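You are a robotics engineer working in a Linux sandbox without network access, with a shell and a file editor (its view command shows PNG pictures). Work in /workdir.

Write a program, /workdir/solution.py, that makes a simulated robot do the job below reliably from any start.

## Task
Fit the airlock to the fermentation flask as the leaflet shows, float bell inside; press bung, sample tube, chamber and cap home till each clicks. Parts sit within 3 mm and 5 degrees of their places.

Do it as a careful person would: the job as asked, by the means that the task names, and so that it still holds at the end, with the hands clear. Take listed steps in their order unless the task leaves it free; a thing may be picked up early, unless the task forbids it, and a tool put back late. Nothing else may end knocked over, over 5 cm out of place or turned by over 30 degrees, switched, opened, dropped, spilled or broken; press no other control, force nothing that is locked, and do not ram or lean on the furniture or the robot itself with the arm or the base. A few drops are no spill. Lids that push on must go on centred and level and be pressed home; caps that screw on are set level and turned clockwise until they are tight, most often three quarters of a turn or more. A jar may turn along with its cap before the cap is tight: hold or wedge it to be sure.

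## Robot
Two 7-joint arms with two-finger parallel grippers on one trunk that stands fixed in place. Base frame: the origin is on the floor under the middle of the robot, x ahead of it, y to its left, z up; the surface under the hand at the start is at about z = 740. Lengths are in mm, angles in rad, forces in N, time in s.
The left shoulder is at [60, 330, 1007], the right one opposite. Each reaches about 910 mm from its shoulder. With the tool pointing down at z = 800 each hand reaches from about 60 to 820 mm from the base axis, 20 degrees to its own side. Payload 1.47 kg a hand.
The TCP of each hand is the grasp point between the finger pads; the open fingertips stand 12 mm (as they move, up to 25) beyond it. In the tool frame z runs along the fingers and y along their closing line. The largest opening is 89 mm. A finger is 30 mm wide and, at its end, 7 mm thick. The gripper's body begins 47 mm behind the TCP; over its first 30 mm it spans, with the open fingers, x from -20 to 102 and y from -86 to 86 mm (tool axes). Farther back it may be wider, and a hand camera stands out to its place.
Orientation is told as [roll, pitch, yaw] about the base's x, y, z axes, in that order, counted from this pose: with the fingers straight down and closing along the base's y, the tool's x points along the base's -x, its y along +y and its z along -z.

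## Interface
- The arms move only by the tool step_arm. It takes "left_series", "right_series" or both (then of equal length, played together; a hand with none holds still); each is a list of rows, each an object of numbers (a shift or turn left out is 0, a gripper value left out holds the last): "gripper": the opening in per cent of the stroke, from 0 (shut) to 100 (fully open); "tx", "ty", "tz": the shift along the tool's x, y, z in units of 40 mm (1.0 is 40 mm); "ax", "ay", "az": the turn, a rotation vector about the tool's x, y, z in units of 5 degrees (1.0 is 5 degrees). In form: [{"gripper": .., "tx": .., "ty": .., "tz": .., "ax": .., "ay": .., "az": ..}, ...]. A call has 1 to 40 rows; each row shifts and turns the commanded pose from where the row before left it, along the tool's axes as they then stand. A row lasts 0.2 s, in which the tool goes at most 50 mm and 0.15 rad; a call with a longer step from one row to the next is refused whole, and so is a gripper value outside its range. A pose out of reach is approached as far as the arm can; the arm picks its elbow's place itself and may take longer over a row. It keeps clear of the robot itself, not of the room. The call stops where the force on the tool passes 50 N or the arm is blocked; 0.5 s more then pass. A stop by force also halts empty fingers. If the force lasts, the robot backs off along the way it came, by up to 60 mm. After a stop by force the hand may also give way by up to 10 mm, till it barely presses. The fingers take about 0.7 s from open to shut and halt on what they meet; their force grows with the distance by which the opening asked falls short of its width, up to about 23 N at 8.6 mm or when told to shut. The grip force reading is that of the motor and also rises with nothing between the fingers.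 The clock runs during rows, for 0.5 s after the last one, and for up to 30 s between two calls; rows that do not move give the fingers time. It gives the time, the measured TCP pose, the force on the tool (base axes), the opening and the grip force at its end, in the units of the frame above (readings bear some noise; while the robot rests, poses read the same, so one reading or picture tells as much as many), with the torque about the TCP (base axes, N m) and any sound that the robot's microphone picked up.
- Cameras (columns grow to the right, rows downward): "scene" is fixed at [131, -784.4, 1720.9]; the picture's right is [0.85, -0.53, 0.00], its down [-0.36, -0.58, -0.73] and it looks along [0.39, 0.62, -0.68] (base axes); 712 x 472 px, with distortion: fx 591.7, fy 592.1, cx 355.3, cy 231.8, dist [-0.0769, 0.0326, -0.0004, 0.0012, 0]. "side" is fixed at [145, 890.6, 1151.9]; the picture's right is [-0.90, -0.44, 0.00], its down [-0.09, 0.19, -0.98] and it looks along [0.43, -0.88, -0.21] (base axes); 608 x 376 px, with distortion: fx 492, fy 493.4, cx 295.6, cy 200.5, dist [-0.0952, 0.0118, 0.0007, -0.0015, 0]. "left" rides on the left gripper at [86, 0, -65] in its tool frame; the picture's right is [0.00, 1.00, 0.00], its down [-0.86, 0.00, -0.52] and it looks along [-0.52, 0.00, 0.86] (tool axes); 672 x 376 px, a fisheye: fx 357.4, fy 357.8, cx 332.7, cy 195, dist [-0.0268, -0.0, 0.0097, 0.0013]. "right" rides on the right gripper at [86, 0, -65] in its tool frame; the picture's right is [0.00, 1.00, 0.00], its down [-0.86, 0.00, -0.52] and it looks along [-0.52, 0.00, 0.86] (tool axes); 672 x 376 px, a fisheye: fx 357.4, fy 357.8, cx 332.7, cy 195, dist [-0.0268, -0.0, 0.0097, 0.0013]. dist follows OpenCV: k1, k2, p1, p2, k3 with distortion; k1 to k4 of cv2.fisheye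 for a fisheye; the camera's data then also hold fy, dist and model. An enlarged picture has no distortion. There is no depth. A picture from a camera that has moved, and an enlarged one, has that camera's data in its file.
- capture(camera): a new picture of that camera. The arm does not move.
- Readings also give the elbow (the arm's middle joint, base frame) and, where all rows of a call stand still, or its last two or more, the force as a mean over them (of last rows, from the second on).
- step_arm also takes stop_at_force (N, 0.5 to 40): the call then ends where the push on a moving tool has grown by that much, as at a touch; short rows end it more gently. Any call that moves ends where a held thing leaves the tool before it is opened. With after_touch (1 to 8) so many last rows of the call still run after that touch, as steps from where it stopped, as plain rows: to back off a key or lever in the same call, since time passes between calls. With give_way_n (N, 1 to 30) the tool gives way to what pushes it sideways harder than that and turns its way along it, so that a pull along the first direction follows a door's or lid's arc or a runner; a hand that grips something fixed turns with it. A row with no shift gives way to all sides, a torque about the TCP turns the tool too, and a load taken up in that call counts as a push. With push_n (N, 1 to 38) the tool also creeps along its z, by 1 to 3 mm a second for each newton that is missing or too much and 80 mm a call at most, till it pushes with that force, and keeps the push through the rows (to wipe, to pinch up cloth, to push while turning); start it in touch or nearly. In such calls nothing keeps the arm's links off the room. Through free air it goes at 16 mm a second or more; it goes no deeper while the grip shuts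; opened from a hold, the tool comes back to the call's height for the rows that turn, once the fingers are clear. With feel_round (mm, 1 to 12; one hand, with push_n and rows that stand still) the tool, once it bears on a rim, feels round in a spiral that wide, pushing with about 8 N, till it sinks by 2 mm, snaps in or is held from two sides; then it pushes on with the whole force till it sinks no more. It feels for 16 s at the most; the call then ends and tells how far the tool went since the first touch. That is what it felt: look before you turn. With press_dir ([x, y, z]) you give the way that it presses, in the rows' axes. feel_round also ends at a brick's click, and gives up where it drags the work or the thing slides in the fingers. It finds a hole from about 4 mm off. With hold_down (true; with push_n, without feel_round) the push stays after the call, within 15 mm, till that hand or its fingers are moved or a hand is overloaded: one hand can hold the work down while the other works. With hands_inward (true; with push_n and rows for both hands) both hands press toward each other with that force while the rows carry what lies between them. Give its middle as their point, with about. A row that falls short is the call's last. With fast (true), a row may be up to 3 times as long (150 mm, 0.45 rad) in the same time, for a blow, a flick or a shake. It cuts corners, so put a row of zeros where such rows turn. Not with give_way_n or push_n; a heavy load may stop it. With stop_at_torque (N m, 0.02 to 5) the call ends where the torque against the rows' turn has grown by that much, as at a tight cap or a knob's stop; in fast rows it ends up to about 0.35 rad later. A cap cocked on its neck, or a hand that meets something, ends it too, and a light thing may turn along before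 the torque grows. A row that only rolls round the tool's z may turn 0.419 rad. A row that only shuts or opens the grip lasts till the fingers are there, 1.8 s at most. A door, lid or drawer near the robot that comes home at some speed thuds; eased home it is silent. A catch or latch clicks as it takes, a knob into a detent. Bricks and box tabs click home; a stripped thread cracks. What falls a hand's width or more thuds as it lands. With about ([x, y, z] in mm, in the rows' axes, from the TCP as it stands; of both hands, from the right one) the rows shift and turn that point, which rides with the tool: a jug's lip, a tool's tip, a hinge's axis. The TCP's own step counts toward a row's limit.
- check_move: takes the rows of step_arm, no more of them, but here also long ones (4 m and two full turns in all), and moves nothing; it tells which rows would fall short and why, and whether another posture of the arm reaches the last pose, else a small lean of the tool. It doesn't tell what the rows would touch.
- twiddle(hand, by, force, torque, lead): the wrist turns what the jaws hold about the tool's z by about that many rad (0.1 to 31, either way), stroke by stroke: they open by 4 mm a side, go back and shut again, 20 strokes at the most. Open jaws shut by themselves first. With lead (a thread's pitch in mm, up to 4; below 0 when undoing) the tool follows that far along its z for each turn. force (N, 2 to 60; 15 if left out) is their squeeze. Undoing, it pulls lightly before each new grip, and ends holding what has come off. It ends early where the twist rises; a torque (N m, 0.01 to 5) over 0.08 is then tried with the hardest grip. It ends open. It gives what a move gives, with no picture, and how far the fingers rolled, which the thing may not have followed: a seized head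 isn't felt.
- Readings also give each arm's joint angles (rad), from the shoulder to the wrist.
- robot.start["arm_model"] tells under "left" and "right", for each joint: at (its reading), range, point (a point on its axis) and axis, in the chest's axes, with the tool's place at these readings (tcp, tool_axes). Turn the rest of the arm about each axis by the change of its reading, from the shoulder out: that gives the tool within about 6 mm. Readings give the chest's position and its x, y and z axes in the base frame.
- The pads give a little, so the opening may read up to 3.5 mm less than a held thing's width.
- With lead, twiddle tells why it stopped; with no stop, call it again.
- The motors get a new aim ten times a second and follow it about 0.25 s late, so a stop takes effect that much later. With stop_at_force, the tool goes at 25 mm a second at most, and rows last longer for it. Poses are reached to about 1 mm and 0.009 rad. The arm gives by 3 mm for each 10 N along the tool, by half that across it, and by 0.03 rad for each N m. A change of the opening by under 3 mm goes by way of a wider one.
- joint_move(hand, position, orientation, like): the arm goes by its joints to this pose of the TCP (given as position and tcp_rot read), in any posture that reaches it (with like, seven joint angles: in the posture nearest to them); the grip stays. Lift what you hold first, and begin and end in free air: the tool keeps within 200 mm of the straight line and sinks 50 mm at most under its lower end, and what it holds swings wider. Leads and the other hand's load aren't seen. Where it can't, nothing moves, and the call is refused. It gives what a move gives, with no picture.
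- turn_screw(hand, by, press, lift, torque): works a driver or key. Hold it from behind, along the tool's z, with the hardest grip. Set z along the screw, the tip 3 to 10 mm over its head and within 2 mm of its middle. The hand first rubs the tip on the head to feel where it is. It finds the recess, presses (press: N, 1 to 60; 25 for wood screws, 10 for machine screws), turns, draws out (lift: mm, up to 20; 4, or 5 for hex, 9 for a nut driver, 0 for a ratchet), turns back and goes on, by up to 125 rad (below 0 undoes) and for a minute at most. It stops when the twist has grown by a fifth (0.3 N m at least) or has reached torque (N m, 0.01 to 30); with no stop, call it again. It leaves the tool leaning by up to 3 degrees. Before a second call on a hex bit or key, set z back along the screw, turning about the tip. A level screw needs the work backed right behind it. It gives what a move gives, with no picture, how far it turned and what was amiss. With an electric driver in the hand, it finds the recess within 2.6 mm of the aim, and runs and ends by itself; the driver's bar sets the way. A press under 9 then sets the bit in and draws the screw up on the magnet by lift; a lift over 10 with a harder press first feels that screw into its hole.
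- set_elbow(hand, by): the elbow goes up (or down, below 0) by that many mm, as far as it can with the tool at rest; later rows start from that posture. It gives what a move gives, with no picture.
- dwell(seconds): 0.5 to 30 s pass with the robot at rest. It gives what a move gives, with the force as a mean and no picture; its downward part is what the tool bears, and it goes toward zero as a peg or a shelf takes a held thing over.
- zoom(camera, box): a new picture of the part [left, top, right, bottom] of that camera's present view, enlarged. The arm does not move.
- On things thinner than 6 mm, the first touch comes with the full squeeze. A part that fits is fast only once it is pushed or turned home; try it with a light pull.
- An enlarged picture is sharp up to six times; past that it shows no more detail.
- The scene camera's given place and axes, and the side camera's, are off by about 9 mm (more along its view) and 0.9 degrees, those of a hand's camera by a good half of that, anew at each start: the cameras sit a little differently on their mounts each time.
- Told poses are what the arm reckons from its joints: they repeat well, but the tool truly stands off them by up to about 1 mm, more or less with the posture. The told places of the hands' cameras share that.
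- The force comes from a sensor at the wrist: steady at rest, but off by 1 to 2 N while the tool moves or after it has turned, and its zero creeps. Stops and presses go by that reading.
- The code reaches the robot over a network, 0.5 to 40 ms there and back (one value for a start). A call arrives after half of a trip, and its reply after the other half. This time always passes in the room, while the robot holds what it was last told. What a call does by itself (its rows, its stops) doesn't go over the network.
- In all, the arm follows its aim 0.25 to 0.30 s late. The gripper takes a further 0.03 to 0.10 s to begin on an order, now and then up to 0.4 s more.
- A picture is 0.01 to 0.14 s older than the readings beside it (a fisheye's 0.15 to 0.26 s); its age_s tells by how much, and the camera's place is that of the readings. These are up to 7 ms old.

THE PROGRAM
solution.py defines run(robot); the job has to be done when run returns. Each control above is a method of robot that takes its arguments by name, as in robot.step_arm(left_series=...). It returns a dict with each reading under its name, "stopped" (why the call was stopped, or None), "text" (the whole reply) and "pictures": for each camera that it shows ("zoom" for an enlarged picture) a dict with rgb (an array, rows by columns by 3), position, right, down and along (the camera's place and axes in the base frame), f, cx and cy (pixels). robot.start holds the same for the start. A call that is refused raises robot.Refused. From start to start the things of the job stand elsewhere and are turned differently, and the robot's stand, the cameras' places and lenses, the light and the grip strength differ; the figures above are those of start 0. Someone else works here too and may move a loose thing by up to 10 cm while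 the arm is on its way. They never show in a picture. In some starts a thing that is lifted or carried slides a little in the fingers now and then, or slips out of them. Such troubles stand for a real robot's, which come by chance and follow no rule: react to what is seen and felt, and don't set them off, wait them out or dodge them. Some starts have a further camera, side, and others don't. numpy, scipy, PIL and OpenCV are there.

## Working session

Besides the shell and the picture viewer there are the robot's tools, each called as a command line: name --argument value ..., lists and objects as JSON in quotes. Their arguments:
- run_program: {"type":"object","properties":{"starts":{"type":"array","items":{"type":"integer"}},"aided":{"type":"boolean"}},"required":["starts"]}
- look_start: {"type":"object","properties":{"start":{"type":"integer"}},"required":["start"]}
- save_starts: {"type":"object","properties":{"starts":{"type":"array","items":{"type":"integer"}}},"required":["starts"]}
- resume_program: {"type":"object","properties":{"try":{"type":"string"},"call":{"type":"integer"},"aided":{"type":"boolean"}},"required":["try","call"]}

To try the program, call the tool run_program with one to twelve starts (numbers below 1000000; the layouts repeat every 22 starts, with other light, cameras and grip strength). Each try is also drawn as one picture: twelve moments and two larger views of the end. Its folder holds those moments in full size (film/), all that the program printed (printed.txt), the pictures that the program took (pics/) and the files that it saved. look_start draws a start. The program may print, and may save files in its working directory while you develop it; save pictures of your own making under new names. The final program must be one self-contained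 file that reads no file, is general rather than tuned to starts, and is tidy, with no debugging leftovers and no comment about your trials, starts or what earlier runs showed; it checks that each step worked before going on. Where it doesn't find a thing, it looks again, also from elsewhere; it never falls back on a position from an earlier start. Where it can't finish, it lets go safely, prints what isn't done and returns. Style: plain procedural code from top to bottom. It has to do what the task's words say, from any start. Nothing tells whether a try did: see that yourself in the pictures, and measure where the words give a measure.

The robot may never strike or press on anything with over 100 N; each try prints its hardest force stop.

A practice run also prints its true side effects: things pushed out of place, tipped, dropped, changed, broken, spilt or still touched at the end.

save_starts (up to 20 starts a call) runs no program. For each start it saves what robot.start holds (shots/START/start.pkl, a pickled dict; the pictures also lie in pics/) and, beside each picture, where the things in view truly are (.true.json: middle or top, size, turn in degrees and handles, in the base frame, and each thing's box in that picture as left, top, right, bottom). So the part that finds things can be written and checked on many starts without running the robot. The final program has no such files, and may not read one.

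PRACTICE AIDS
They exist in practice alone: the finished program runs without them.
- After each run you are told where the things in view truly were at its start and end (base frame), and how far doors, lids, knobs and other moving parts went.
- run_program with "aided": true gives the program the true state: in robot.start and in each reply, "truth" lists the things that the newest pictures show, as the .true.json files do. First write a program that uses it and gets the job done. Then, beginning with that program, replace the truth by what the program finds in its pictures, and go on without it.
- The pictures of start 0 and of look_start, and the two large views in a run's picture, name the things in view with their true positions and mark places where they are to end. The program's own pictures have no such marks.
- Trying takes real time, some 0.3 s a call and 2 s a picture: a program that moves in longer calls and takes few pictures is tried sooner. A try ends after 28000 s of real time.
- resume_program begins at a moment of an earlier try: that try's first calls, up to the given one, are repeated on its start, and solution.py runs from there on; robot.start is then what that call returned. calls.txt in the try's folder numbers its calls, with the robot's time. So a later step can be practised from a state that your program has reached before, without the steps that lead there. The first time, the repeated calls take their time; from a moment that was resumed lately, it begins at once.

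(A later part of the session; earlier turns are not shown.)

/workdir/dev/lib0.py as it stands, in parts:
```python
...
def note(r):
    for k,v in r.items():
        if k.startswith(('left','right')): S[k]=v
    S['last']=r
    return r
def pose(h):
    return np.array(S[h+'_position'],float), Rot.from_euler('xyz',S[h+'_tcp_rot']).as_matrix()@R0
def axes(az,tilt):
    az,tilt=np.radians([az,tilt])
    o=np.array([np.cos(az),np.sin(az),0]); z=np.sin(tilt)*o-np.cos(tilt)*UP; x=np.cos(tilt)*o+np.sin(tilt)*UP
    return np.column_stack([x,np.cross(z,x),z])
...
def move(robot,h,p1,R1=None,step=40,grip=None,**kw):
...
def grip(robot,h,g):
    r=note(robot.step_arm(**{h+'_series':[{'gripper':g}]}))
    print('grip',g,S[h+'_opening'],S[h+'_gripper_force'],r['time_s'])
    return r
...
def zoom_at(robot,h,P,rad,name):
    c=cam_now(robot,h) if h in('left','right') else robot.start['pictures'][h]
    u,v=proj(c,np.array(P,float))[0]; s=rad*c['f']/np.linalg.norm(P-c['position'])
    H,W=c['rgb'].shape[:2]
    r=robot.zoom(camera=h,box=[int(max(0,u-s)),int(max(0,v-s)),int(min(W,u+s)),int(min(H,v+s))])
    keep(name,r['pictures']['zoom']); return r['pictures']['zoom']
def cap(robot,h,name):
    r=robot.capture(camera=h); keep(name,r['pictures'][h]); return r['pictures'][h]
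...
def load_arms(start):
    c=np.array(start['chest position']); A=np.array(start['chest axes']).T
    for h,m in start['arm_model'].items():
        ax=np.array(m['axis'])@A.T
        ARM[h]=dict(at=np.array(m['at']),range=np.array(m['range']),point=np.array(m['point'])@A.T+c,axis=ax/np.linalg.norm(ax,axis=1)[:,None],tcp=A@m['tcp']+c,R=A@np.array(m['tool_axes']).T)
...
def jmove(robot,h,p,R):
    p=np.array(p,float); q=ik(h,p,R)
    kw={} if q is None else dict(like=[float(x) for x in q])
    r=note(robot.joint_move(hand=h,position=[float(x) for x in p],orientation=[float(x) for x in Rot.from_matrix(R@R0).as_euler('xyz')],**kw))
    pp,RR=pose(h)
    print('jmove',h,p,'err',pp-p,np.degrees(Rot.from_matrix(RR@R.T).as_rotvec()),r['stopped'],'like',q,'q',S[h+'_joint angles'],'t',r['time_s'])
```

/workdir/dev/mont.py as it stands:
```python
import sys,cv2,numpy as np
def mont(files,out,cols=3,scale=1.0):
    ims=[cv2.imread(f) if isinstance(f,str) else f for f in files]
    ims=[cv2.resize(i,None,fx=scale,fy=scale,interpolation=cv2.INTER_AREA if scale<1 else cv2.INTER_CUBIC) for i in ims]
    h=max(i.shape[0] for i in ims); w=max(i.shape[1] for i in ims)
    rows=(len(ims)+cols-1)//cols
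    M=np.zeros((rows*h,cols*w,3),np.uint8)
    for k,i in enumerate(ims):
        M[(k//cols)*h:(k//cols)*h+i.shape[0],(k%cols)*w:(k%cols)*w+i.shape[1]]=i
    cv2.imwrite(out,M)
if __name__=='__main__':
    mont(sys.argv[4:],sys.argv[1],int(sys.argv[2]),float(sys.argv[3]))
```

run_program --starts '[4]' --aided true

```text
start 4: the program crashed; ended at 15 s after 14 calls; force stops 0; side effects: none; picture: runs/006_start4/film.png
truly, at the start (base frame, mm): fermentation flask middle [674.0, 365.0, 822.0], turned -115.0 degrees; float bell middle [476.0, 219.0, 757.0], turned 88.0 degrees; silicone bung middle [623.0, 145.0, 756.0], turned -155.0 degrees; sample tube middle [619.0, -48.0, 825.0], turned -84.0 degrees; airlock chamber middle [627.0, -117.0, 909.0], turned -84.0 degrees; airlock cap middle [737.0, -35.0, 746.0], turned 1.0 degrees; tube stand middle [623.0, -82.0, 807.0], turned -84.0 degrees
truly, at the end (base frame, mm): fermentation flask middle [674.0, 365.0, 822.0], turned -115.0 degrees; float bell middle [476.0, 219.0, 757.0], turned 88.0 degrees; silicone bung middle [623.0, 145.0, 756.0], turned -155.0 degrees; sample tube middle [619.0, -48.0, 825.0], turned -84.0 degrees; airlock chamber middle [627.0, -117.0, 909.0], turned -84.0 degrees; airlock cap middle [737.0, -35.0, 746.0], turned 1.0 degrees; tube stand middle [623.0, -82.0, 807.0], turned -84.0 degrees; gas sachet middle [575.0, 580.0, 792.0], turned -90.0 degrees; sachet stand middle [575.0, 580.0, 755.0], turned -90.0 degrees
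 2.356 -0.123  0.97   0.3  ] q [0.232, -0.607, 0.016, 2.358, -0.113, 0.967, 0.29] t 7.3
time_s: 7.3
left_position: [449.8, 349.5, 1099.7]
left_tcp_rot: [0.0, 0.438, -3.141]
left_wrist_force: [-0.5, 0.1, -0.4]
left_torque: [-0.1, -0.3, 0.01]
left_opening: 88.8
left_gripper_force: 0.1
left_joint angles: [-0.052, -0.644, -0.009, 2.386, 0.024, 0.962, -0.068]
left_elbow: [-74.2, 323.0, 1273.0]
right_position: [449.7, -250.1, 1100.1]
right_tcp_rot: [-0.002, 0.438, -3.14]
right_wrist_force: [1.9, 0.1, -1.5]
right_torque: [-0.07, 0.24, -0.02]
right_opening: 88.8
right_gripper_force: 0.1
right_joint angles: [0.232, -0.607, 0.016, 2.358, -0.113, 0.967, 0.29]
right_elbow: [-60.9, -358.0, 1276.9]
chest position: [0.0, 0.0, 1007.1]
chest axes: [[1.0, 0.0, 0.0], [0.0, 1.0, 0.0], [0.0, 0.0, 1.0]]
jmove right [ 400. -250. 1100.] err [ 0.1 -0.6 -0.6] [0.005 0.073 0.234] None like None q [-0.099, -1.286, 0.552, 3.005, 2.906, 0.312, -2.382] t 11.6
move right [ 518.776 -137.177  927.985] err [-99.976 -95.223 144.915] [-0.025  0.068 -0.271] None q [-0.267, -1.248, 0.845, 2.998, 3.067, 0.44, -2.281] F [1.7, 0.7, -1.8] t 12.6 []
move right [ 518.776 -137.177  927.985] err [-100.076  -95.323  144.815] [-0.001  0.072 -0.281] None q [-0.267, -1.248, 0.843, 2.998, 3.065, 0.438, -2.279] F [1.5, 0.6, -2.1] t 13.3 []
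move right [ 518.776 -137.177 1027.985] err [-100.076  -95.323   44.915] [-0.014  0.07  -0.167] None q [-0.267, -1.248, 0.843, 2.998, 3.065, 0.438, -2.279] F [1.5, 0.7, -2.0] t 14.5 []
Traceback (most recent call last):
  File "solution.py", line 121, in run
    p,R=look_from([450,-50,1150],[450,350,1150]); jmove(robot,'right',p,R)
                                                  ~~~~~^^^^^^^^^^^^^^^^^^^
  File "solution.py", line 102, in jmove
    r=note(robot.joint_move(hand=h,position=[float(x) for x in p],orientation=[float(x) for x in Rot.from_matrix(R@R0).as_euler('xyz')],**kw))
           ~~~~~~~~~~~~~~~~^^^^^^^^^^^^^^^^^^^^^^^^^^^^^^^^^^^^^^^^^^^^^^^^^^^^^^^^^^^^^^^^^^^^^^^^^^^^^^^^^^^^^^^^^^^^^^^^^^^^^^^^^^^^^^^^^^
Refused: it found no way there; nothing moved
```

```bash
cd /workdir; python3 -c "
import pickle
for i in range(22):
    s=pickle.load(open(f'shots/{i}/start.pkl','rb')); c=s['pictures']['side']; print(i,c['position'],c['along'],c['f'], s['pictures']['left']['f'], s['pictures']['left']['dist'],s['pictures']['right']['f'],s['pictures']['right']['cx'],s['pictures']['right']['cy'],s['pictures']['left']['rgb'].shape)
"; python3 dev/mont.py dev/m.png 2 1 runs/006_start4/ov{l,r}.png runs/005_start4/left_finger{0,1}.png
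```

```text
0 [ 145.   890.6 1151.9] [ 0.4319 -0.8775 -0.2082] 492.0 357.4 [-0.0268 -0.      0.0097  0.0013] 357.4 332.7 195.0 (376, 672, 3)
1 [ 475.9 1158.3 1510.7] [ 0.1419 -0.8755 -0.462 ] 492.0 357.4 [-0.0268 -0.      0.0097  0.0013] 357.4 332.7 195.0 (376, 672, 3)
2 [  10.5 1061.7 1204.4] [ 0.4669 -0.8604 -0.2042] 492.0 357.4 [-0.0268 -0.      0.0097  0.0013] 357.4 332.7 195.0 (376, 672, 3)
3 [ 261.2  991.2 1152.9] [ 0.3577 -0.897  -0.2597] 492.0 357.4 [-0.0268 -0.      0.0097  0.0013] 357.4 332.7 195.0 (376, 672, 3)
4 [ 111.8 -486.5 1148.8] [ 0.5926  0.7768 -0.2129] 477.7 357.4 [-0.0268 -0.      0.0097  0.0013] 357.4 332.7 195.0 (376, 672, 3)
5 [ 393.5  798.3 1109.3] [ 0.2937 -0.9242 -0.2443] 429.2 357.4 [-0.0268 -0.      0.0097  0.0013] 357.4 332.7 195.0 (376, 672, 3)
6 [  -46.  -1123.1  1151.3] [ 0.4732  0.8681 -0.1503] 492.0 357.4 [-0.0268 -0.      0.0097  0.0013] 357.4 332.7 195.0 (376, 672, 3)
7 [ 251.8 -705.  1211.4] [ 0.4908  0.8229 -0.2863] 492.0 357.4 [-0.0268 -0.      0.0097  0.0013] 357.4 332.7 195.0 (376, 672, 3)
8 [ 198.7 -622.9 1302.5] [ 0.4404  0.803  -0.4015] 492.0 357.4 [-0.0268 -0.      0.0097  0.0013] 357.4 332.7 195.0 (376, 672, 3)
9 [   3.4 -622.4 1169.8] [ 0.6766  0.7008 -0.2261] 492.0 357.4 [-0.0268 -0.      0.0097  0.0013] 357.4 332.7 195.0 (376, 672, 3)
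10 [ 463.5 1102.8 1332.9] [ 0.1337 -0.9438 -0.3021] 492.0 357.4 [-0.0268 -0.      0.0097  0.0013] 357.4 332.7 195.0 (376, 672, 3)
11 [ 108.3 1080.4 1291.4] [ 0.3313 -0.9071 -0.2596] 492.0 357.4 [-0.0268 -0.      0.0097  0.0013] 357.4 332.7 195.0 (376, 672, 3)
12 [ 916.2 1066.8 1341.1] [-0.4274 -0.8135 -0.3943] 479.8 357.4 [-0.0268 -0.      0.0097  0.0013] 357.4 332.7 195.0 (376, 672, 3)
13 [ -26.3 -829.3 1228.2] [ 0.6914  0.6807 -0.2422] 492.0 357.4 [-0.0268 -0.      0.0097  0.0013] 357.4 332.7 195.0 (376, 672, 3)
14 [ 248.7  909.5 1222.7] [ 0.3804 -0.8731 -0.305 ] 492.0 357.4 [-0.0268 -0.      0.0097  0.0013] 357.4 332.7 195.0 (376, 672, 3)
15 [ -53.2 -792.4 1205.2] [ 0.6517  0.7196 -0.2398] 492.0 357.4 [-0.0268 -0.      0.0097  0.0013] 357.4 332.7 195.0 (376, 672, 3)
16 [ 175.5 -850.7 1163. ] [ 0.3499  0.9164 -0.1943] 492.0 357.4 [-0.0268 -0.      0.0097  0.0013] 357.4 332.7 195.0 (376, 672, 3)
17 [ 189.8  815.8 1261.5] [ 0.4475 -0.8361 -0.3172] 492.0 357.4 [-0.0268 -0.      0.0097  0.0013] 357.4 332.7 195.0 (376, 672, 3)
18 [ -41.5 -652.5 1200.2] [ 0.6859  0.6621 -0.3019] 468.8 357.4 [-0.0268 -0.      0.0097  0.0013] 357.4 332.7 195.0 (376, 672, 3)
19 [ 142.8 -699.2 1279.4] [ 0.5148  0.7334 -0.4441] 423.0 357.4 [-0.0268 -0.      0.0097  0.0013] 357.4 332.7 195.0 (376, 672, 3)
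20 [-132.8  933.  1251.4] [ 0.6429 -0.7219 -0.2559] 492.0 357.4 [-0.0268 -0.      0.0097  0.0013] 357.4 332.7 195.0 (376, 672, 3)
21 [ 364.4 1055.5 1252.6] [ 0.2277 -0.937  -0.2649] 492.0 357.4 [-0.0268 -0.      0.0097  0.0013] 357.4 332.7 195.0 (376, 672, 3)
```

View /workdir/dev/m.png

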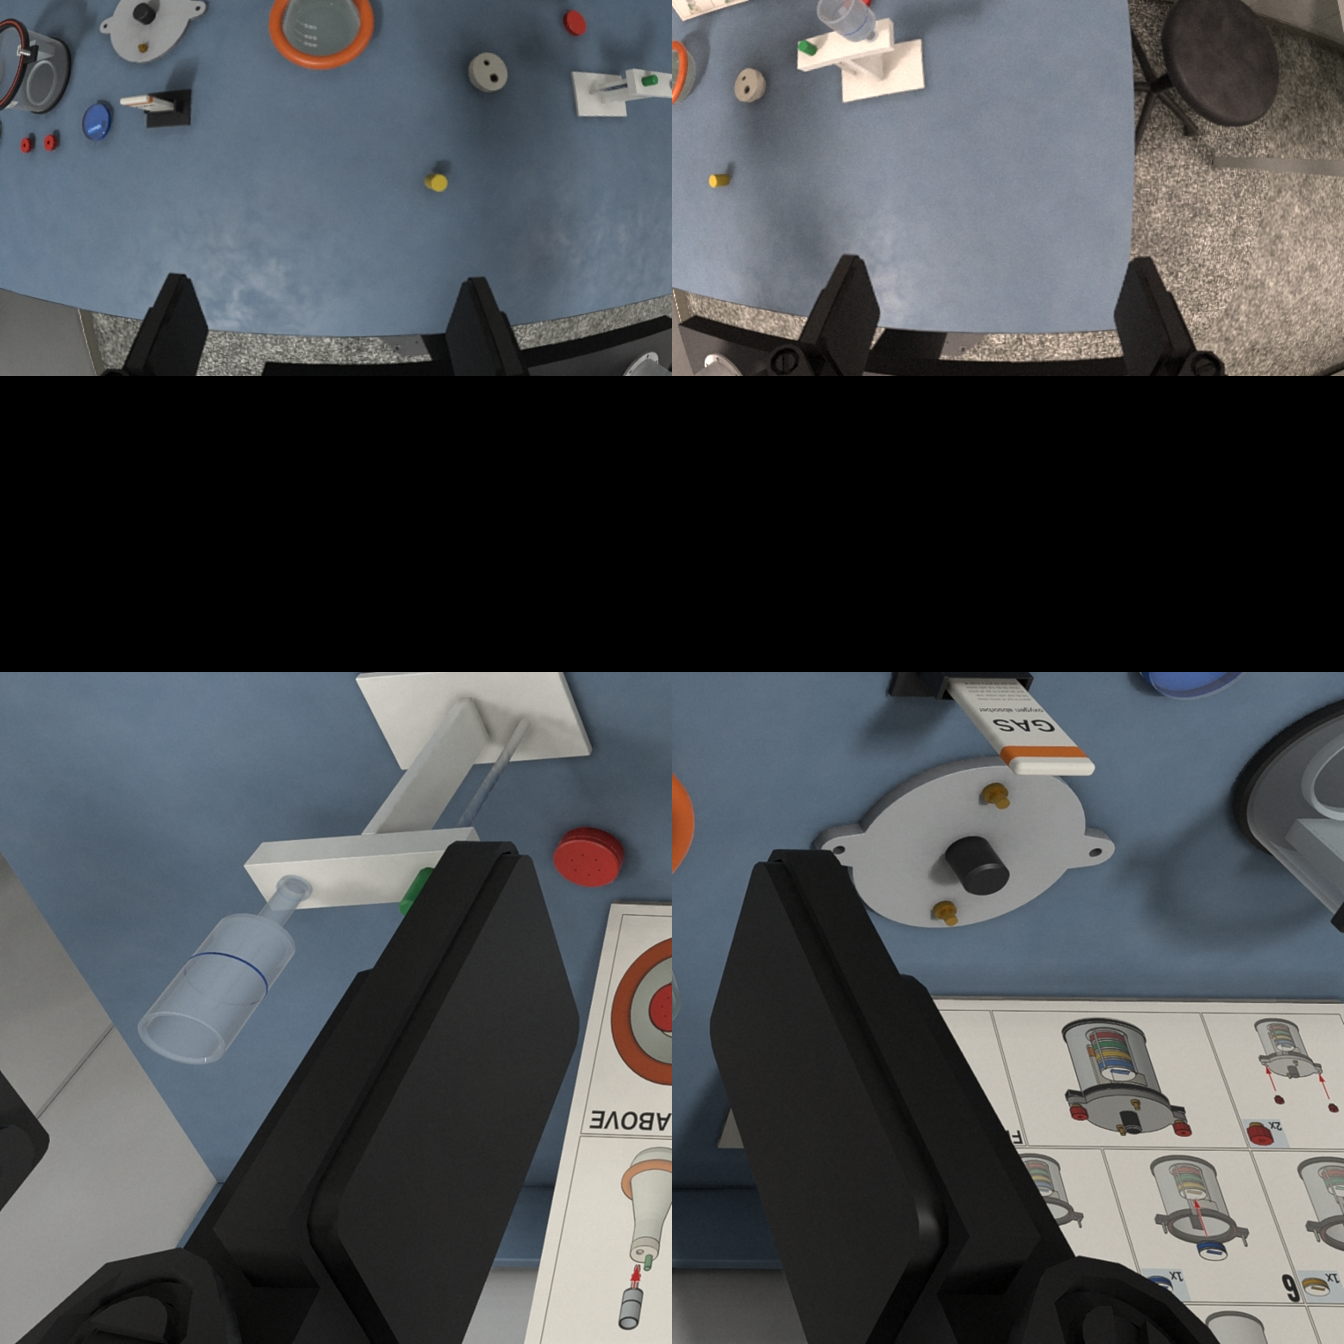

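```bash
cd /workdir; cat > dev/e1.py <<'E'
def run(robot):
    note(robot.start); load_arms(robot.start)
    T={t['name'].split()[-1]:t for t in robot.start['truth']}
    t=time.time()
    c=robot.start['pictures']['side']
    P=np.array([430,480,1040.])
    az0=np.degrees(np.arctan2(*(P-c['position'])[[1,0]]))
    jmove(robot,'left',P,axes(0,0))
    for az in (az0+90,az0+180):
        jmove(robot,'left',P,axes(az,0))
        zoom_at(robot,'side',P+[0,0,130],190,f'gz{az-az0:.0f}_all')
        for g in (100,60,25,0):
            grip(robot,'left',g)
            zoom_at(robot,'side',P+[0,0,50],100,f'gz{az-az0:.0f}_{g}')
        grip(robot,'left',100)
    print('real',time.time()-t)
    jmove(robot,'left',P,axes(0,0))
    for n,z,op in (('bung',776,100),('bell',780,60),('cap',762,80),('chamber',960,70),('tube',903,40)):
        x,y,_=T[n]['centre']
        R=axes(0,0)
        if n=='tube': R=axes(75,0)
        if n=='chamber': R=axes(-30,15); z=950
        move(robot,'left',[x,y,1080],R,grip=op)
        move(robot,'left',[x,y,z+30],R)
        move(robot,'left',[x,y,z],R,step=10)
        grip(robot,'left',0)
        cap(robot,'left',n+'_held')
        move(robot,'left',[x,y,z+30],R,step=10)
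        move(robot,'left',[x,y,1080],R,step=20)
        Q=c['position']+300*(np.array([430,480,1100.])-c['position'])/np.linalg.norm(np.array([430,480,1100.])-c['position'])
        move(robot,'left',Q,axes(az0+180 if n!='chamber' else az0+90,0 if n!='chamber' else 15))
        zoom_at(robot,'side',pose('left')[0]+[0,0,{'tube':-70,'chamber':-45}.get(n,-15)],{'tube':80,'chamber':60}.get(n,35),n+'_side')
        cap(robot,'left',n+'_held2')
        move(robot,'left',[x,y,1080],R)
        move(robot,'left',[x,y,z+1],R,step=20,stop_at_force=5)
        grip(robot,'left',op)
        move(robot,'left',[x,y,1080],R)
    print('real',time.time()-t)
E
cat dev/lib0.py dev/e1.py > solution.py
```

```text
(no output)
```

run_program --starts '[14]' --aided true

```text
start 14: the program ran to its end; ended at 197 s after 94 calls; force stops 1, the hardest at 50 N; side effects: none; picture: runs/007_start14/film.png
truly, at the start (base frame, mm): fermentation flask middle [537.0, 370.0, 822.0], turned 75.0 degrees; float bell middle [653.0, 281.0, 757.0], turned 62.0 degrees; silicone bung middle [521.0, 228.0, 756.0], turned -109.0 degrees; sample tube middle [636.0, 111.0, 825.0], turned -83.0 degrees; airlock chamber middle [644.0, 42.0, 909.0], turned -83.0 degrees; airlock cap middle [623.0, 210.0, 746.0], turned 34.0 degrees; tube stand middle [640.0, 76.0, 807.0], turned -83.0 degrees; gas sachet middle [575.0, 580.0, 792.0], turned -90.0 degrees
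truly, at the end (base frame, mm): fermentation flask middle [537.0, 370.0, 822.0], turned 75.0 degrees; float bell middle [652.0, 279.0, 757.0], turned 67.0 degrees; silicone bung middle [518.0, 229.0, 756.0], turned -110.0 degrees; sample tube middle [636.0, 110.0, 825.0], turned -93.0 degrees; airlock chamber middle [438.0, 474.0, 758.0], turned 22.0 degrees; airlock cap middle [620.0, 211.0, 746.0], turned 38.0 degrees; tube stand middle [640.0, 75.0, 807.0], turned -83.0 degrees; airlock leaflet middle [914.0, 249.0, 873.0], turned -78.0 degrees
, 0.2, -0.4] t 136.1 []
move left [ 644.   42. 1080.] err [ 0.1  0.1 -1.2] [-0.198  0.1    0.227] None q [0.134, 0.443, 0.445, 1.255, -0.194, 1.222, 0.04] F [-0.3, 0.4, -0.5] t 137.8 []
move left [ 361.525  642.217 1146.342] err [ 1.775 -0.317  3.358] [ 0.253 -0.03  -0.046] None q [-0.52, -0.333, -0.269, 1.918, 0.007, 1.302, -0.389] F [-0.1, 0.4, -0.6] t 142.6 []
move left [ 644.   42. 1080.] err [-177.7  377.4   44. ] [ 0.297  0.036 32.973] stopped in row 8 (left hand): the held thing left the tool; the commanded pose is now the measured one q [-0.293, -0.41, 0.038, 2.072, 0.068, 1.225, -0.216] F [0.8, -2.7, -0.5] t 144.8 []
move left [644.  42. 951.] err [3.7 8.1 1.5] [ 0.235 -0.147  0.762] None q [0.133, 0.463, 0.379, 1.581, -0.204, 0.871, 0.052] F [-0.2, -0.1, 0.1] t 164.2 []
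grip 70 62.5 0.0 165.3
move left [ 644.   42. 1080.] err [-0.2  0.   0.5] [-0.331 -0.02  -0.189] None q [0.164, 0.435, 0.398, 1.255, -0.164, 1.218, 0.017] F [0.0, -0.3, 0.6] t 166.8 []
move left [ 636.  111. 1080.] err [-0.9  0.   0.2] [0.    0.    0.091] None q [0.319, 0.578, 0.082, 0.918, -0.045, 1.648, 1.695] F [0.2, -0.7, 0.5] t 170.4 []
move left [636. 111. 933.] err [ 0.9  0.4 -0.2] [ 0.066 -0.196  0.149] None q [0.267, 0.534, 0.129, 1.417, -0.073, 1.194, 1.714] F [0.0, -0.7, 0.8] t 171.7 []
move left [636. 111. 903.] err [-0.3  0.7 -0.4] [ 0.081 -0.14   0.149] None q [0.269, 0.552, 0.124, 1.477, -0.075, 1.117, 1.717] F [-0.2, -0.4, 0.8] t 172.9 []
grip 0 12.5 21.2 174.0
move left [636. 111. 933.] err [-0.2 -0.1  0.5] [ 0.156  0.136 -0.424] None q [0.271, 0.536, 0.126, 1.41, -0.07, 1.204, 1.707] F [-0.2, -0.8, 0.1] t 175.4 []
move left [ 636.  111. 1080.] err [ 0.8  0.8 -0.9] [-0.303  0.199  0.091] None q [0.297, 0.588, 0.115, 0.906, -0.058, 1.651, 1.698] F [0.0, -0.6, 0.4] t 177.7 []
move left [ 361.525  642.217 1146.342] err [ 0.475 -0.817  0.558] [ 0.     0.    -0.093] None q [-0.297, -0.131, -0.456, 1.651, -0.058, 1.607, 1.218] F [0.1, -1.1, 0.8] t 182.3 []
move left [ 636.  111. 1080.] err [ 0.6  0.7 -1. ] [ 0.111 -0.03  -0.138] None q [0.283, 0.585, 0.145, 0.915, -0.082, 1.648, 1.705] F [-0.2, -0.7, 0.6] t 186.9 []
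move left [636. 111. 904.] err [0.4 0.7 3.2] [ 0.082 -0.14   0.435] None q [0.267, 0.55, 0.126, 1.464, -0.075, 1.131, 1.723] F [-0.4, 0.1, 3.7] t 194.5 []
grip 40 35.2 0.1 195.4
move left [ 636.  111. 1080.] err [-0.1  0.1  0. ] [ 0.111 -0.03  -0.08 ] None q [0.3, 0.585, 0.117, 0.909, -0.066, 1.651, 1.7] F [-0.2, -0.1, 0.3] t 197.1 []
real 134.8722870349884
```

```bash
cd /workdir/runs/007_start14; cut -c1-260 printed.txt | sed -n 1,200p | grep -v "^grip [0-9]* [0-9.]* 0\.[0-9] " | head -75; python3 ../../dev/mont.py ../../dev/m.png 3 1 gz90_all.png gz180_all.png gz90_100.png gz90_60.png gz90_0.png gz180_100.png gz180_60.png gz180_25.png gz180_0.png;  python3 ../../dev/mont.py ../../dev/m2.png 3 1 *_side.png *_held2.png
```

```text
jmove left [ 430.  480. 1040.] err [ 0.3  0.5 -0.2] [-0.229 -0.     0.206] None like [-0.391 -0.269  0.006  2.11   0.002  1.301 -0.386] q [-0.414, -0.267, 0.024, 2.108, 0.01, 1.302, -0.391] t 4.2
jmove left [ 430.  480. 1040.] err [-0.2  0.7 -0.3] [-0.211 -0.09   0.296] None like [-0.384 -0.27  -0.     2.11  -0.     1.301  0.015] q [-0.396, -0.271, 0.007, 2.112, 0.005, 1.3, 0.014] t 5.4
grip 0 0.0 18.0 9.5
jmove left [ 430.  480. 1040.] err [-0.1 -0.2 -0.1] [ 0.044 -0.106 -0.093] None like [-0.369 -0.27  -0.014  2.11  -0.004  1.301  1.589] q [-0.398, -0.272, 0.01, 2.114, 0.003, 1.299, 1.581] t 13.4
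grip 0 0.0 18.2 17.4
real 13.20429277420044
jmove left [ 430.  480. 1040.] err [ 0.1  0.1 -0.2] [-0.172 -0.     0.091] None like [-0.391 -0.269  0.006  2.11   0.002  1.301 -0.386] q [-0.342, -0.269, -0.04, 2.108, -0.009, 1.302, -0.375] t 21.9
move left [ 521.  228. 1080.] err [-0.8 -0.2 -0.8] [ 0.115  0.057 -0.206] None q [-0.093, -0.024, 0.307, 1.744, 0.005, 1.422, 0.211] F [-0.2, 1.8, -2.3] t 23.9 []
move left [521. 228. 806.] err [ 0.   0.1 -0.1] [ 0.     0.057 -0.091] None q [-0.112, 0.274, 0.332, 2.224, -0.143, 0.665, 0.319] F [0.1, 1.7, -2.4] t 25.9 []
move left [521. 228. 776.] err [ 0.8 -0.3  0.1] [ 0.    -0.115  0.32 ] None q [-0.091, 0.346, 0.305, 2.231, -0.187, 0.586, 0.358] F [-0.2, 1.6, -2.3] t 27.1 []
grip 0 52.0 21.9 28.8
move left [521. 228. 806.] err [-0.6  0.4  0.1] [-0.    -0.229 -0.091] None q [-0.108, 0.271, 0.326, 2.231, -0.141, 0.656, 0.318] F [0.0, 2.0, -2.9] t 30.0 []
move left [ 521.  228. 1080.] err [1.6 0.2 0. ] [ 0.115  0.229 -0.206] None q [-0.12, -0.016, 0.333, 1.733, 0.003, 1.428, 0.209] F [0.1, 1.9, -3.2] t 33.3 []
move left [ 361.525  642.217 1146.342] err [-2.025 -0.717 -1.142] [0.144 0.248 0.308] None q [-0.644, -0.122, -0.143, 1.662, -0.021, 1.604, 1.189] F [0.1, 0.8, -2.0] t 37.3 []
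move left [ 521.  228. 1080.] err [ 0.  -0.8  3.6] [-0.285 -0.573  0.204] None q [-0.138, -0.031, 0.349, 1.742, 0.014, 1.417, 0.213] F [-0.1, 1.6, -2.6] t 41.2 []
move left [521. 228. 777.] err [-2.   0.7 -0.7] [-0.114  0.287 -0.32 ] None q [-0.075, 0.339, 0.288, 2.238, -0.166, 0.59, 0.33] F [-0.1, -0.4, 0.0] t 54.0 []
move left [ 521.  228. 1080.] err [ 0.5 -0.5 -0.5] [-0.     0.115  0.091] None q [-0.099, -0.019, 0.314, 1.738, 0.007, 1.424, 0.215] F [0.1, 0.0, -0.3] t 57.3 []
move left [ 653.  281. 1080.] err [ 0.6 -0.8  1.5] [-0.115  0.115 -0.034] None q [-0.124, 0.483, 0.323, 1.086, -0.147, 1.595, 0.161] F [-0.1, -0.3, 0.6] t 58.7 []
move left [653. 281. 810.] err [ 1.   1.3 -0.2] [ 0.287 -0.172  0.092] None q [-0.131, 0.614, 0.255, 1.677, -0.199, 0.873, 0.208] F [-0.2, -0.1, -0.2] t 61.4 []
move left [653. 281. 780.] err [0.2 0.3 0.2] [-0.229 -0.     0.091] None q [-0.127, 0.665, 0.246, 1.686, -0.204, 0.817, 0.209] F [-0.2, 0.0, 0.2] t 62.7 []
grip 0 20.5 22.1 63.9
move left [653. 281. 810.] err [-0.8 -0.2 -0.9] [-0.229 -0.     0.034] None q [-0.133, 0.613, 0.257, 1.681, -0.187, 0.873, 0.201] F [-0.1, -0.1, -0.1] t 66.0 []
move left [ 653.  281. 1080.] err [ 0.9 -1.6 -0.7] [ 0.458  0.229 -0.024] None q [-0.108, 0.485, 0.305, 1.086, -0.148, 1.595, 0.162] F [0.1, 0.0, -0.2] t 69.4 []
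move left [ 361.525  642.217 1146.342] err [-1.125  0.083 -0.242] [ 0.15  -0.061  0.021] None q [-0.613, -0.122, -0.175, 1.658, -0.023, 1.6, 1.185] F [-0.3, -0.8, 1.0] t 73.2 []
move left [ 653.  281. 1080.] err [ 1.  -0.1  1.4] [ 0.114 -0.229 -0.091] None q [-0.129, 0.48, 0.33, 1.091, -0.152, 1.59, 0.161] F [-0.1, 0.1, -0.2] t 77.1 []
move left [653. 281. 781.] err [-0.9 -1.5 -0.9] [-0.401  0.    -0.023] None q [-0.133, 0.663, 0.253, 1.691, -0.204, 0.813, 0.209] F [0.1, 0.0, 0.0] t 89.6 []
move left [ 653.  281. 1080.] err [-0.2 -1.1  0.3] [-0.115  0.115  0.091] None q [-0.098, 0.473, 0.279, 1.098, -0.124, 1.587, 0.15] F [-0.1, 0.1, 0.2] t 93.1 []
move left [ 623.  210. 1080.] err [ 1.2  1.2 -0.9] [ 0.401 -0.114  0.206] None q [-0.012, 0.386, 0.307, 1.234, -0.12, 1.539, 0.281] F [0.0, 0.1, -0.1] t 94.0 []
move left [623. 210. 792.] err [-0.9 -2.3 28.8] [-0.286  0.401 -0.09 ] stopped in row 8 (left hand): the force on the tool passed its limit at 50 N (the readings are from after the stop); the commanded pose is now the measured one q [-0.054, 0.545, 0.307, 1.76
move left [623. 210. 762.] err [-0.2  0.9  0.7] [0.401 0.001 0.32 ] None q [-0.024, 0.646, 0.265, 1.782, -0.244, 0.747, 0.374] F [0.0, -0.1, -0.2] t 98.0 []
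grip 0 42.0 22.2 99.7
move left [623. 210. 792.] err [-1.2  0.3 -1.4] [0.115 0.    0.206] None q [-0.038, 0.59, 0.281, 1.784, -0.22, 0.799, 0.356] F [0.3, -0.1, -0.1] t 100.9 []
move left [ 623.  210. 1080.] err [ 0.9  0.3 -0.2] [ 0.    0.   -0.32] None q [-0.021, 0.386, 0.318, 1.23, -0.119, 1.541, 0.272] F [0.4, 0.0, -0.3] t 104.4 []
move left [ 361.525  642.217 1146.342] err [-0.925 -1.117  1.058] [-0.15   0.061 -0.094] None q [-0.571, -0.12, -0.211, 1.651, -0.024, 1.611, 1.187] F [0.6, -1.2, 1.0] t 108.2 []
move left [ 623.  210. 1080.] err [2.4 1.3 0.8] [-0.228 -0.516  0.205] None q [-0.049, 0.386, 0.353, 1.237, -0.129, 1.532, 0.286] F [0.2, 0.1, 0.5] t 112.0 []
move left [623. 210. 763.] err [-2.3  1.1  0.6] [-0.     0.115  0.378] stopped in row 16 (left hand): the force on the tool changed by as much as was asked; the commanded pose now lies on the row's line, as far along as the tool got q [-0.019, 0.635, 0.255, 1.
move left [ 623.  210. 1080.] err [ 1.2 -0.9 -0.1] [ 0.115  0.401 -0.206] None q [-0.003, 0.394, 0.3, 1.215, -0.115, 1.555, 0.274] F [-0.2, 0.0, 0.0] t 128.8 []
move left [ 644.   42. 1080.] err [0.1 0.7 0.4] [ 0.483 -0.161 -0.153] None q [0.154, 0.442, 0.421, 1.246, -0.192, 1.229, 0.03] F [0.2, 0.6, 0.1] t 130.3 []
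move left [644.  42. 980.] err [ 0.2 -0.8  0.9] [-0.188 -0.103 -0.144] None q [0.129, 0.447, 0.405, 1.527, -0.195, 0.941, 0.045] F [-0.3, 0.1, 0.7] t 131.5 []
move left [644.  42. 950.] err [-0.6  0.  -1.9] [-0.102  0.045 -0.144] None q [0.099, 0.475, 0.435, 1.588, -0.234, 0.864, 0.07] F [0.0, 0.0, 0.1] t 132.8 []
grip 0 34.8 22.0 134.5
move left [644.  42. 980.] err [ 0.1 -0.6 -0.2] [-0.102  0.046 -0.259] None q [0.101, 0.456, 0.442, 1.524, -0.215, 0.946, 0.054] F [-0.1, 0.2, -0.4] t 136.1 []
move left [ 644.   42. 1080.] err [ 0.1  0.1 -1.2] [-0.198  0.1    0.227] None q [0.134, 0.443, 0.445, 1.255, -0.194, 1.222, 0.04] F [-0.3, 0.4, -0.5] t 137.8 []
move left [ 361.525  642.217 1146.342] err [ 1.775 -0.317  3.358] [ 0.253 -0.03  -0.046] None q [-0.52, -0.333, -0.269, 1.918, 0.007, 1.302, -0.389] F [-0.1, 0.4, -0.6] t 142.6 []
move left [ 644.   42. 1080.] err [-177.7  377.4   44. ] [ 0.297  0.036 32.973] stopped in row 8 (left hand): the held thing left the tool; the commanded pose is now the measured one q [-0.293, -0.41, 0.038, 2.072, 0.068, 1.225, -0.216] F [0.8, -2.7, -0.5] t 1
move left [644.  42. 951.] err [3.7 8.1 1.5] [ 0.235 -0.147  0.762] None q [0.133, 0.463, 0.379, 1.581, -0.204, 0.871, 0.052] F [-0.2, -0.1, 0.1] t 164.2 []
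move left [ 644.   42. 1080.] err [-0.2  0.   0.5] [-0.331 -0.02  -0.189] None q [0.164, 0.435, 0.398, 1.255, -0.164, 1.218, 0.017] F [0.0, -0.3, 0.6] t 166.8 []
move left [ 636.  111. 1080.] err [-0.9  0.   0.2] [0.    0.    0.091] None q [0.319, 0.578, 0.082, 0.918, -0.045, 1.648, 1.695] F [0.2, -0.7, 0.5] t 170.4 []
move left [636. 111. 933.] err [ 0.9  0.4 -0.2] [ 0.066 -0.196  0.149] None q [0.267, 0.534, 0.129, 1.417, -0.073, 1.194, 1.714] F [0.0, -0.7, 0.8] t 171.7 []
move left [636. 111. 903.] err [-0.3  0.7 -0.4] [ 0.081 -0.14   0.149] None q [0.269, 0.552, 0.124, 1.477, -0.075, 1.117, 1.717] F [-0.2, -0.4, 0.8] t 172.9 []
grip 0 12.5 21.2 174.0
move left [636. 111. 933.] err [-0.2 -0.1  0.5] [ 0.156  0.136 -0.424] None q [0.271, 0.536, 0.126, 1.41, -0.07, 1.204, 1.707] F [-0.2, -0.8, 0.1] t 175.4 []
move left [ 636.  111. 1080.] err [ 0.8  0.8 -0.9] [-0.303  0.199  0.091] None q [0.297, 0.588, 0.115, 0.906, -0.058, 1.651, 1.698] F [0.0, -0.6, 0.4] t 177.7 []
move left [ 361.525  642.217 1146.342] err [ 0.475 -0.817  0.558] [ 0.     0.    -0.093] None q [-0.297, -0.131, -0.456, 1.651, -0.058, 1.607, 1.218] F [0.1, -1.1, 0.8] t 182.3 []
move left [ 636.  111. 1080.] err [ 0.6  0.7 -1. ] [ 0.111 -0.03  -0.138] None q [0.283, 0.585, 0.145, 0.915, -0.082, 1.648, 1.705] F [-0.2, -0.7, 0.6] t 186.9 []
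move left [636. 111. 904.] err [0.4 0.7 3.2] [ 0.082 -0.14   0.435] None q [0.267, 0.55, 0.126, 1.464, -0.075, 1.131, 1.723] F [-0.4, 0.1, 3.7] t 194.5 []
move left [ 636.  111. 1080.] err [-0.1  0.1  0. ] [ 0.111 -0.03  -0.08 ] None q [0.3, 0.585, 0.117, 0.909, -0.066, 1.651, 1.7] F [-0.2, -0.1, 0.3] t 197.1 []
real 134.8722870349884
```

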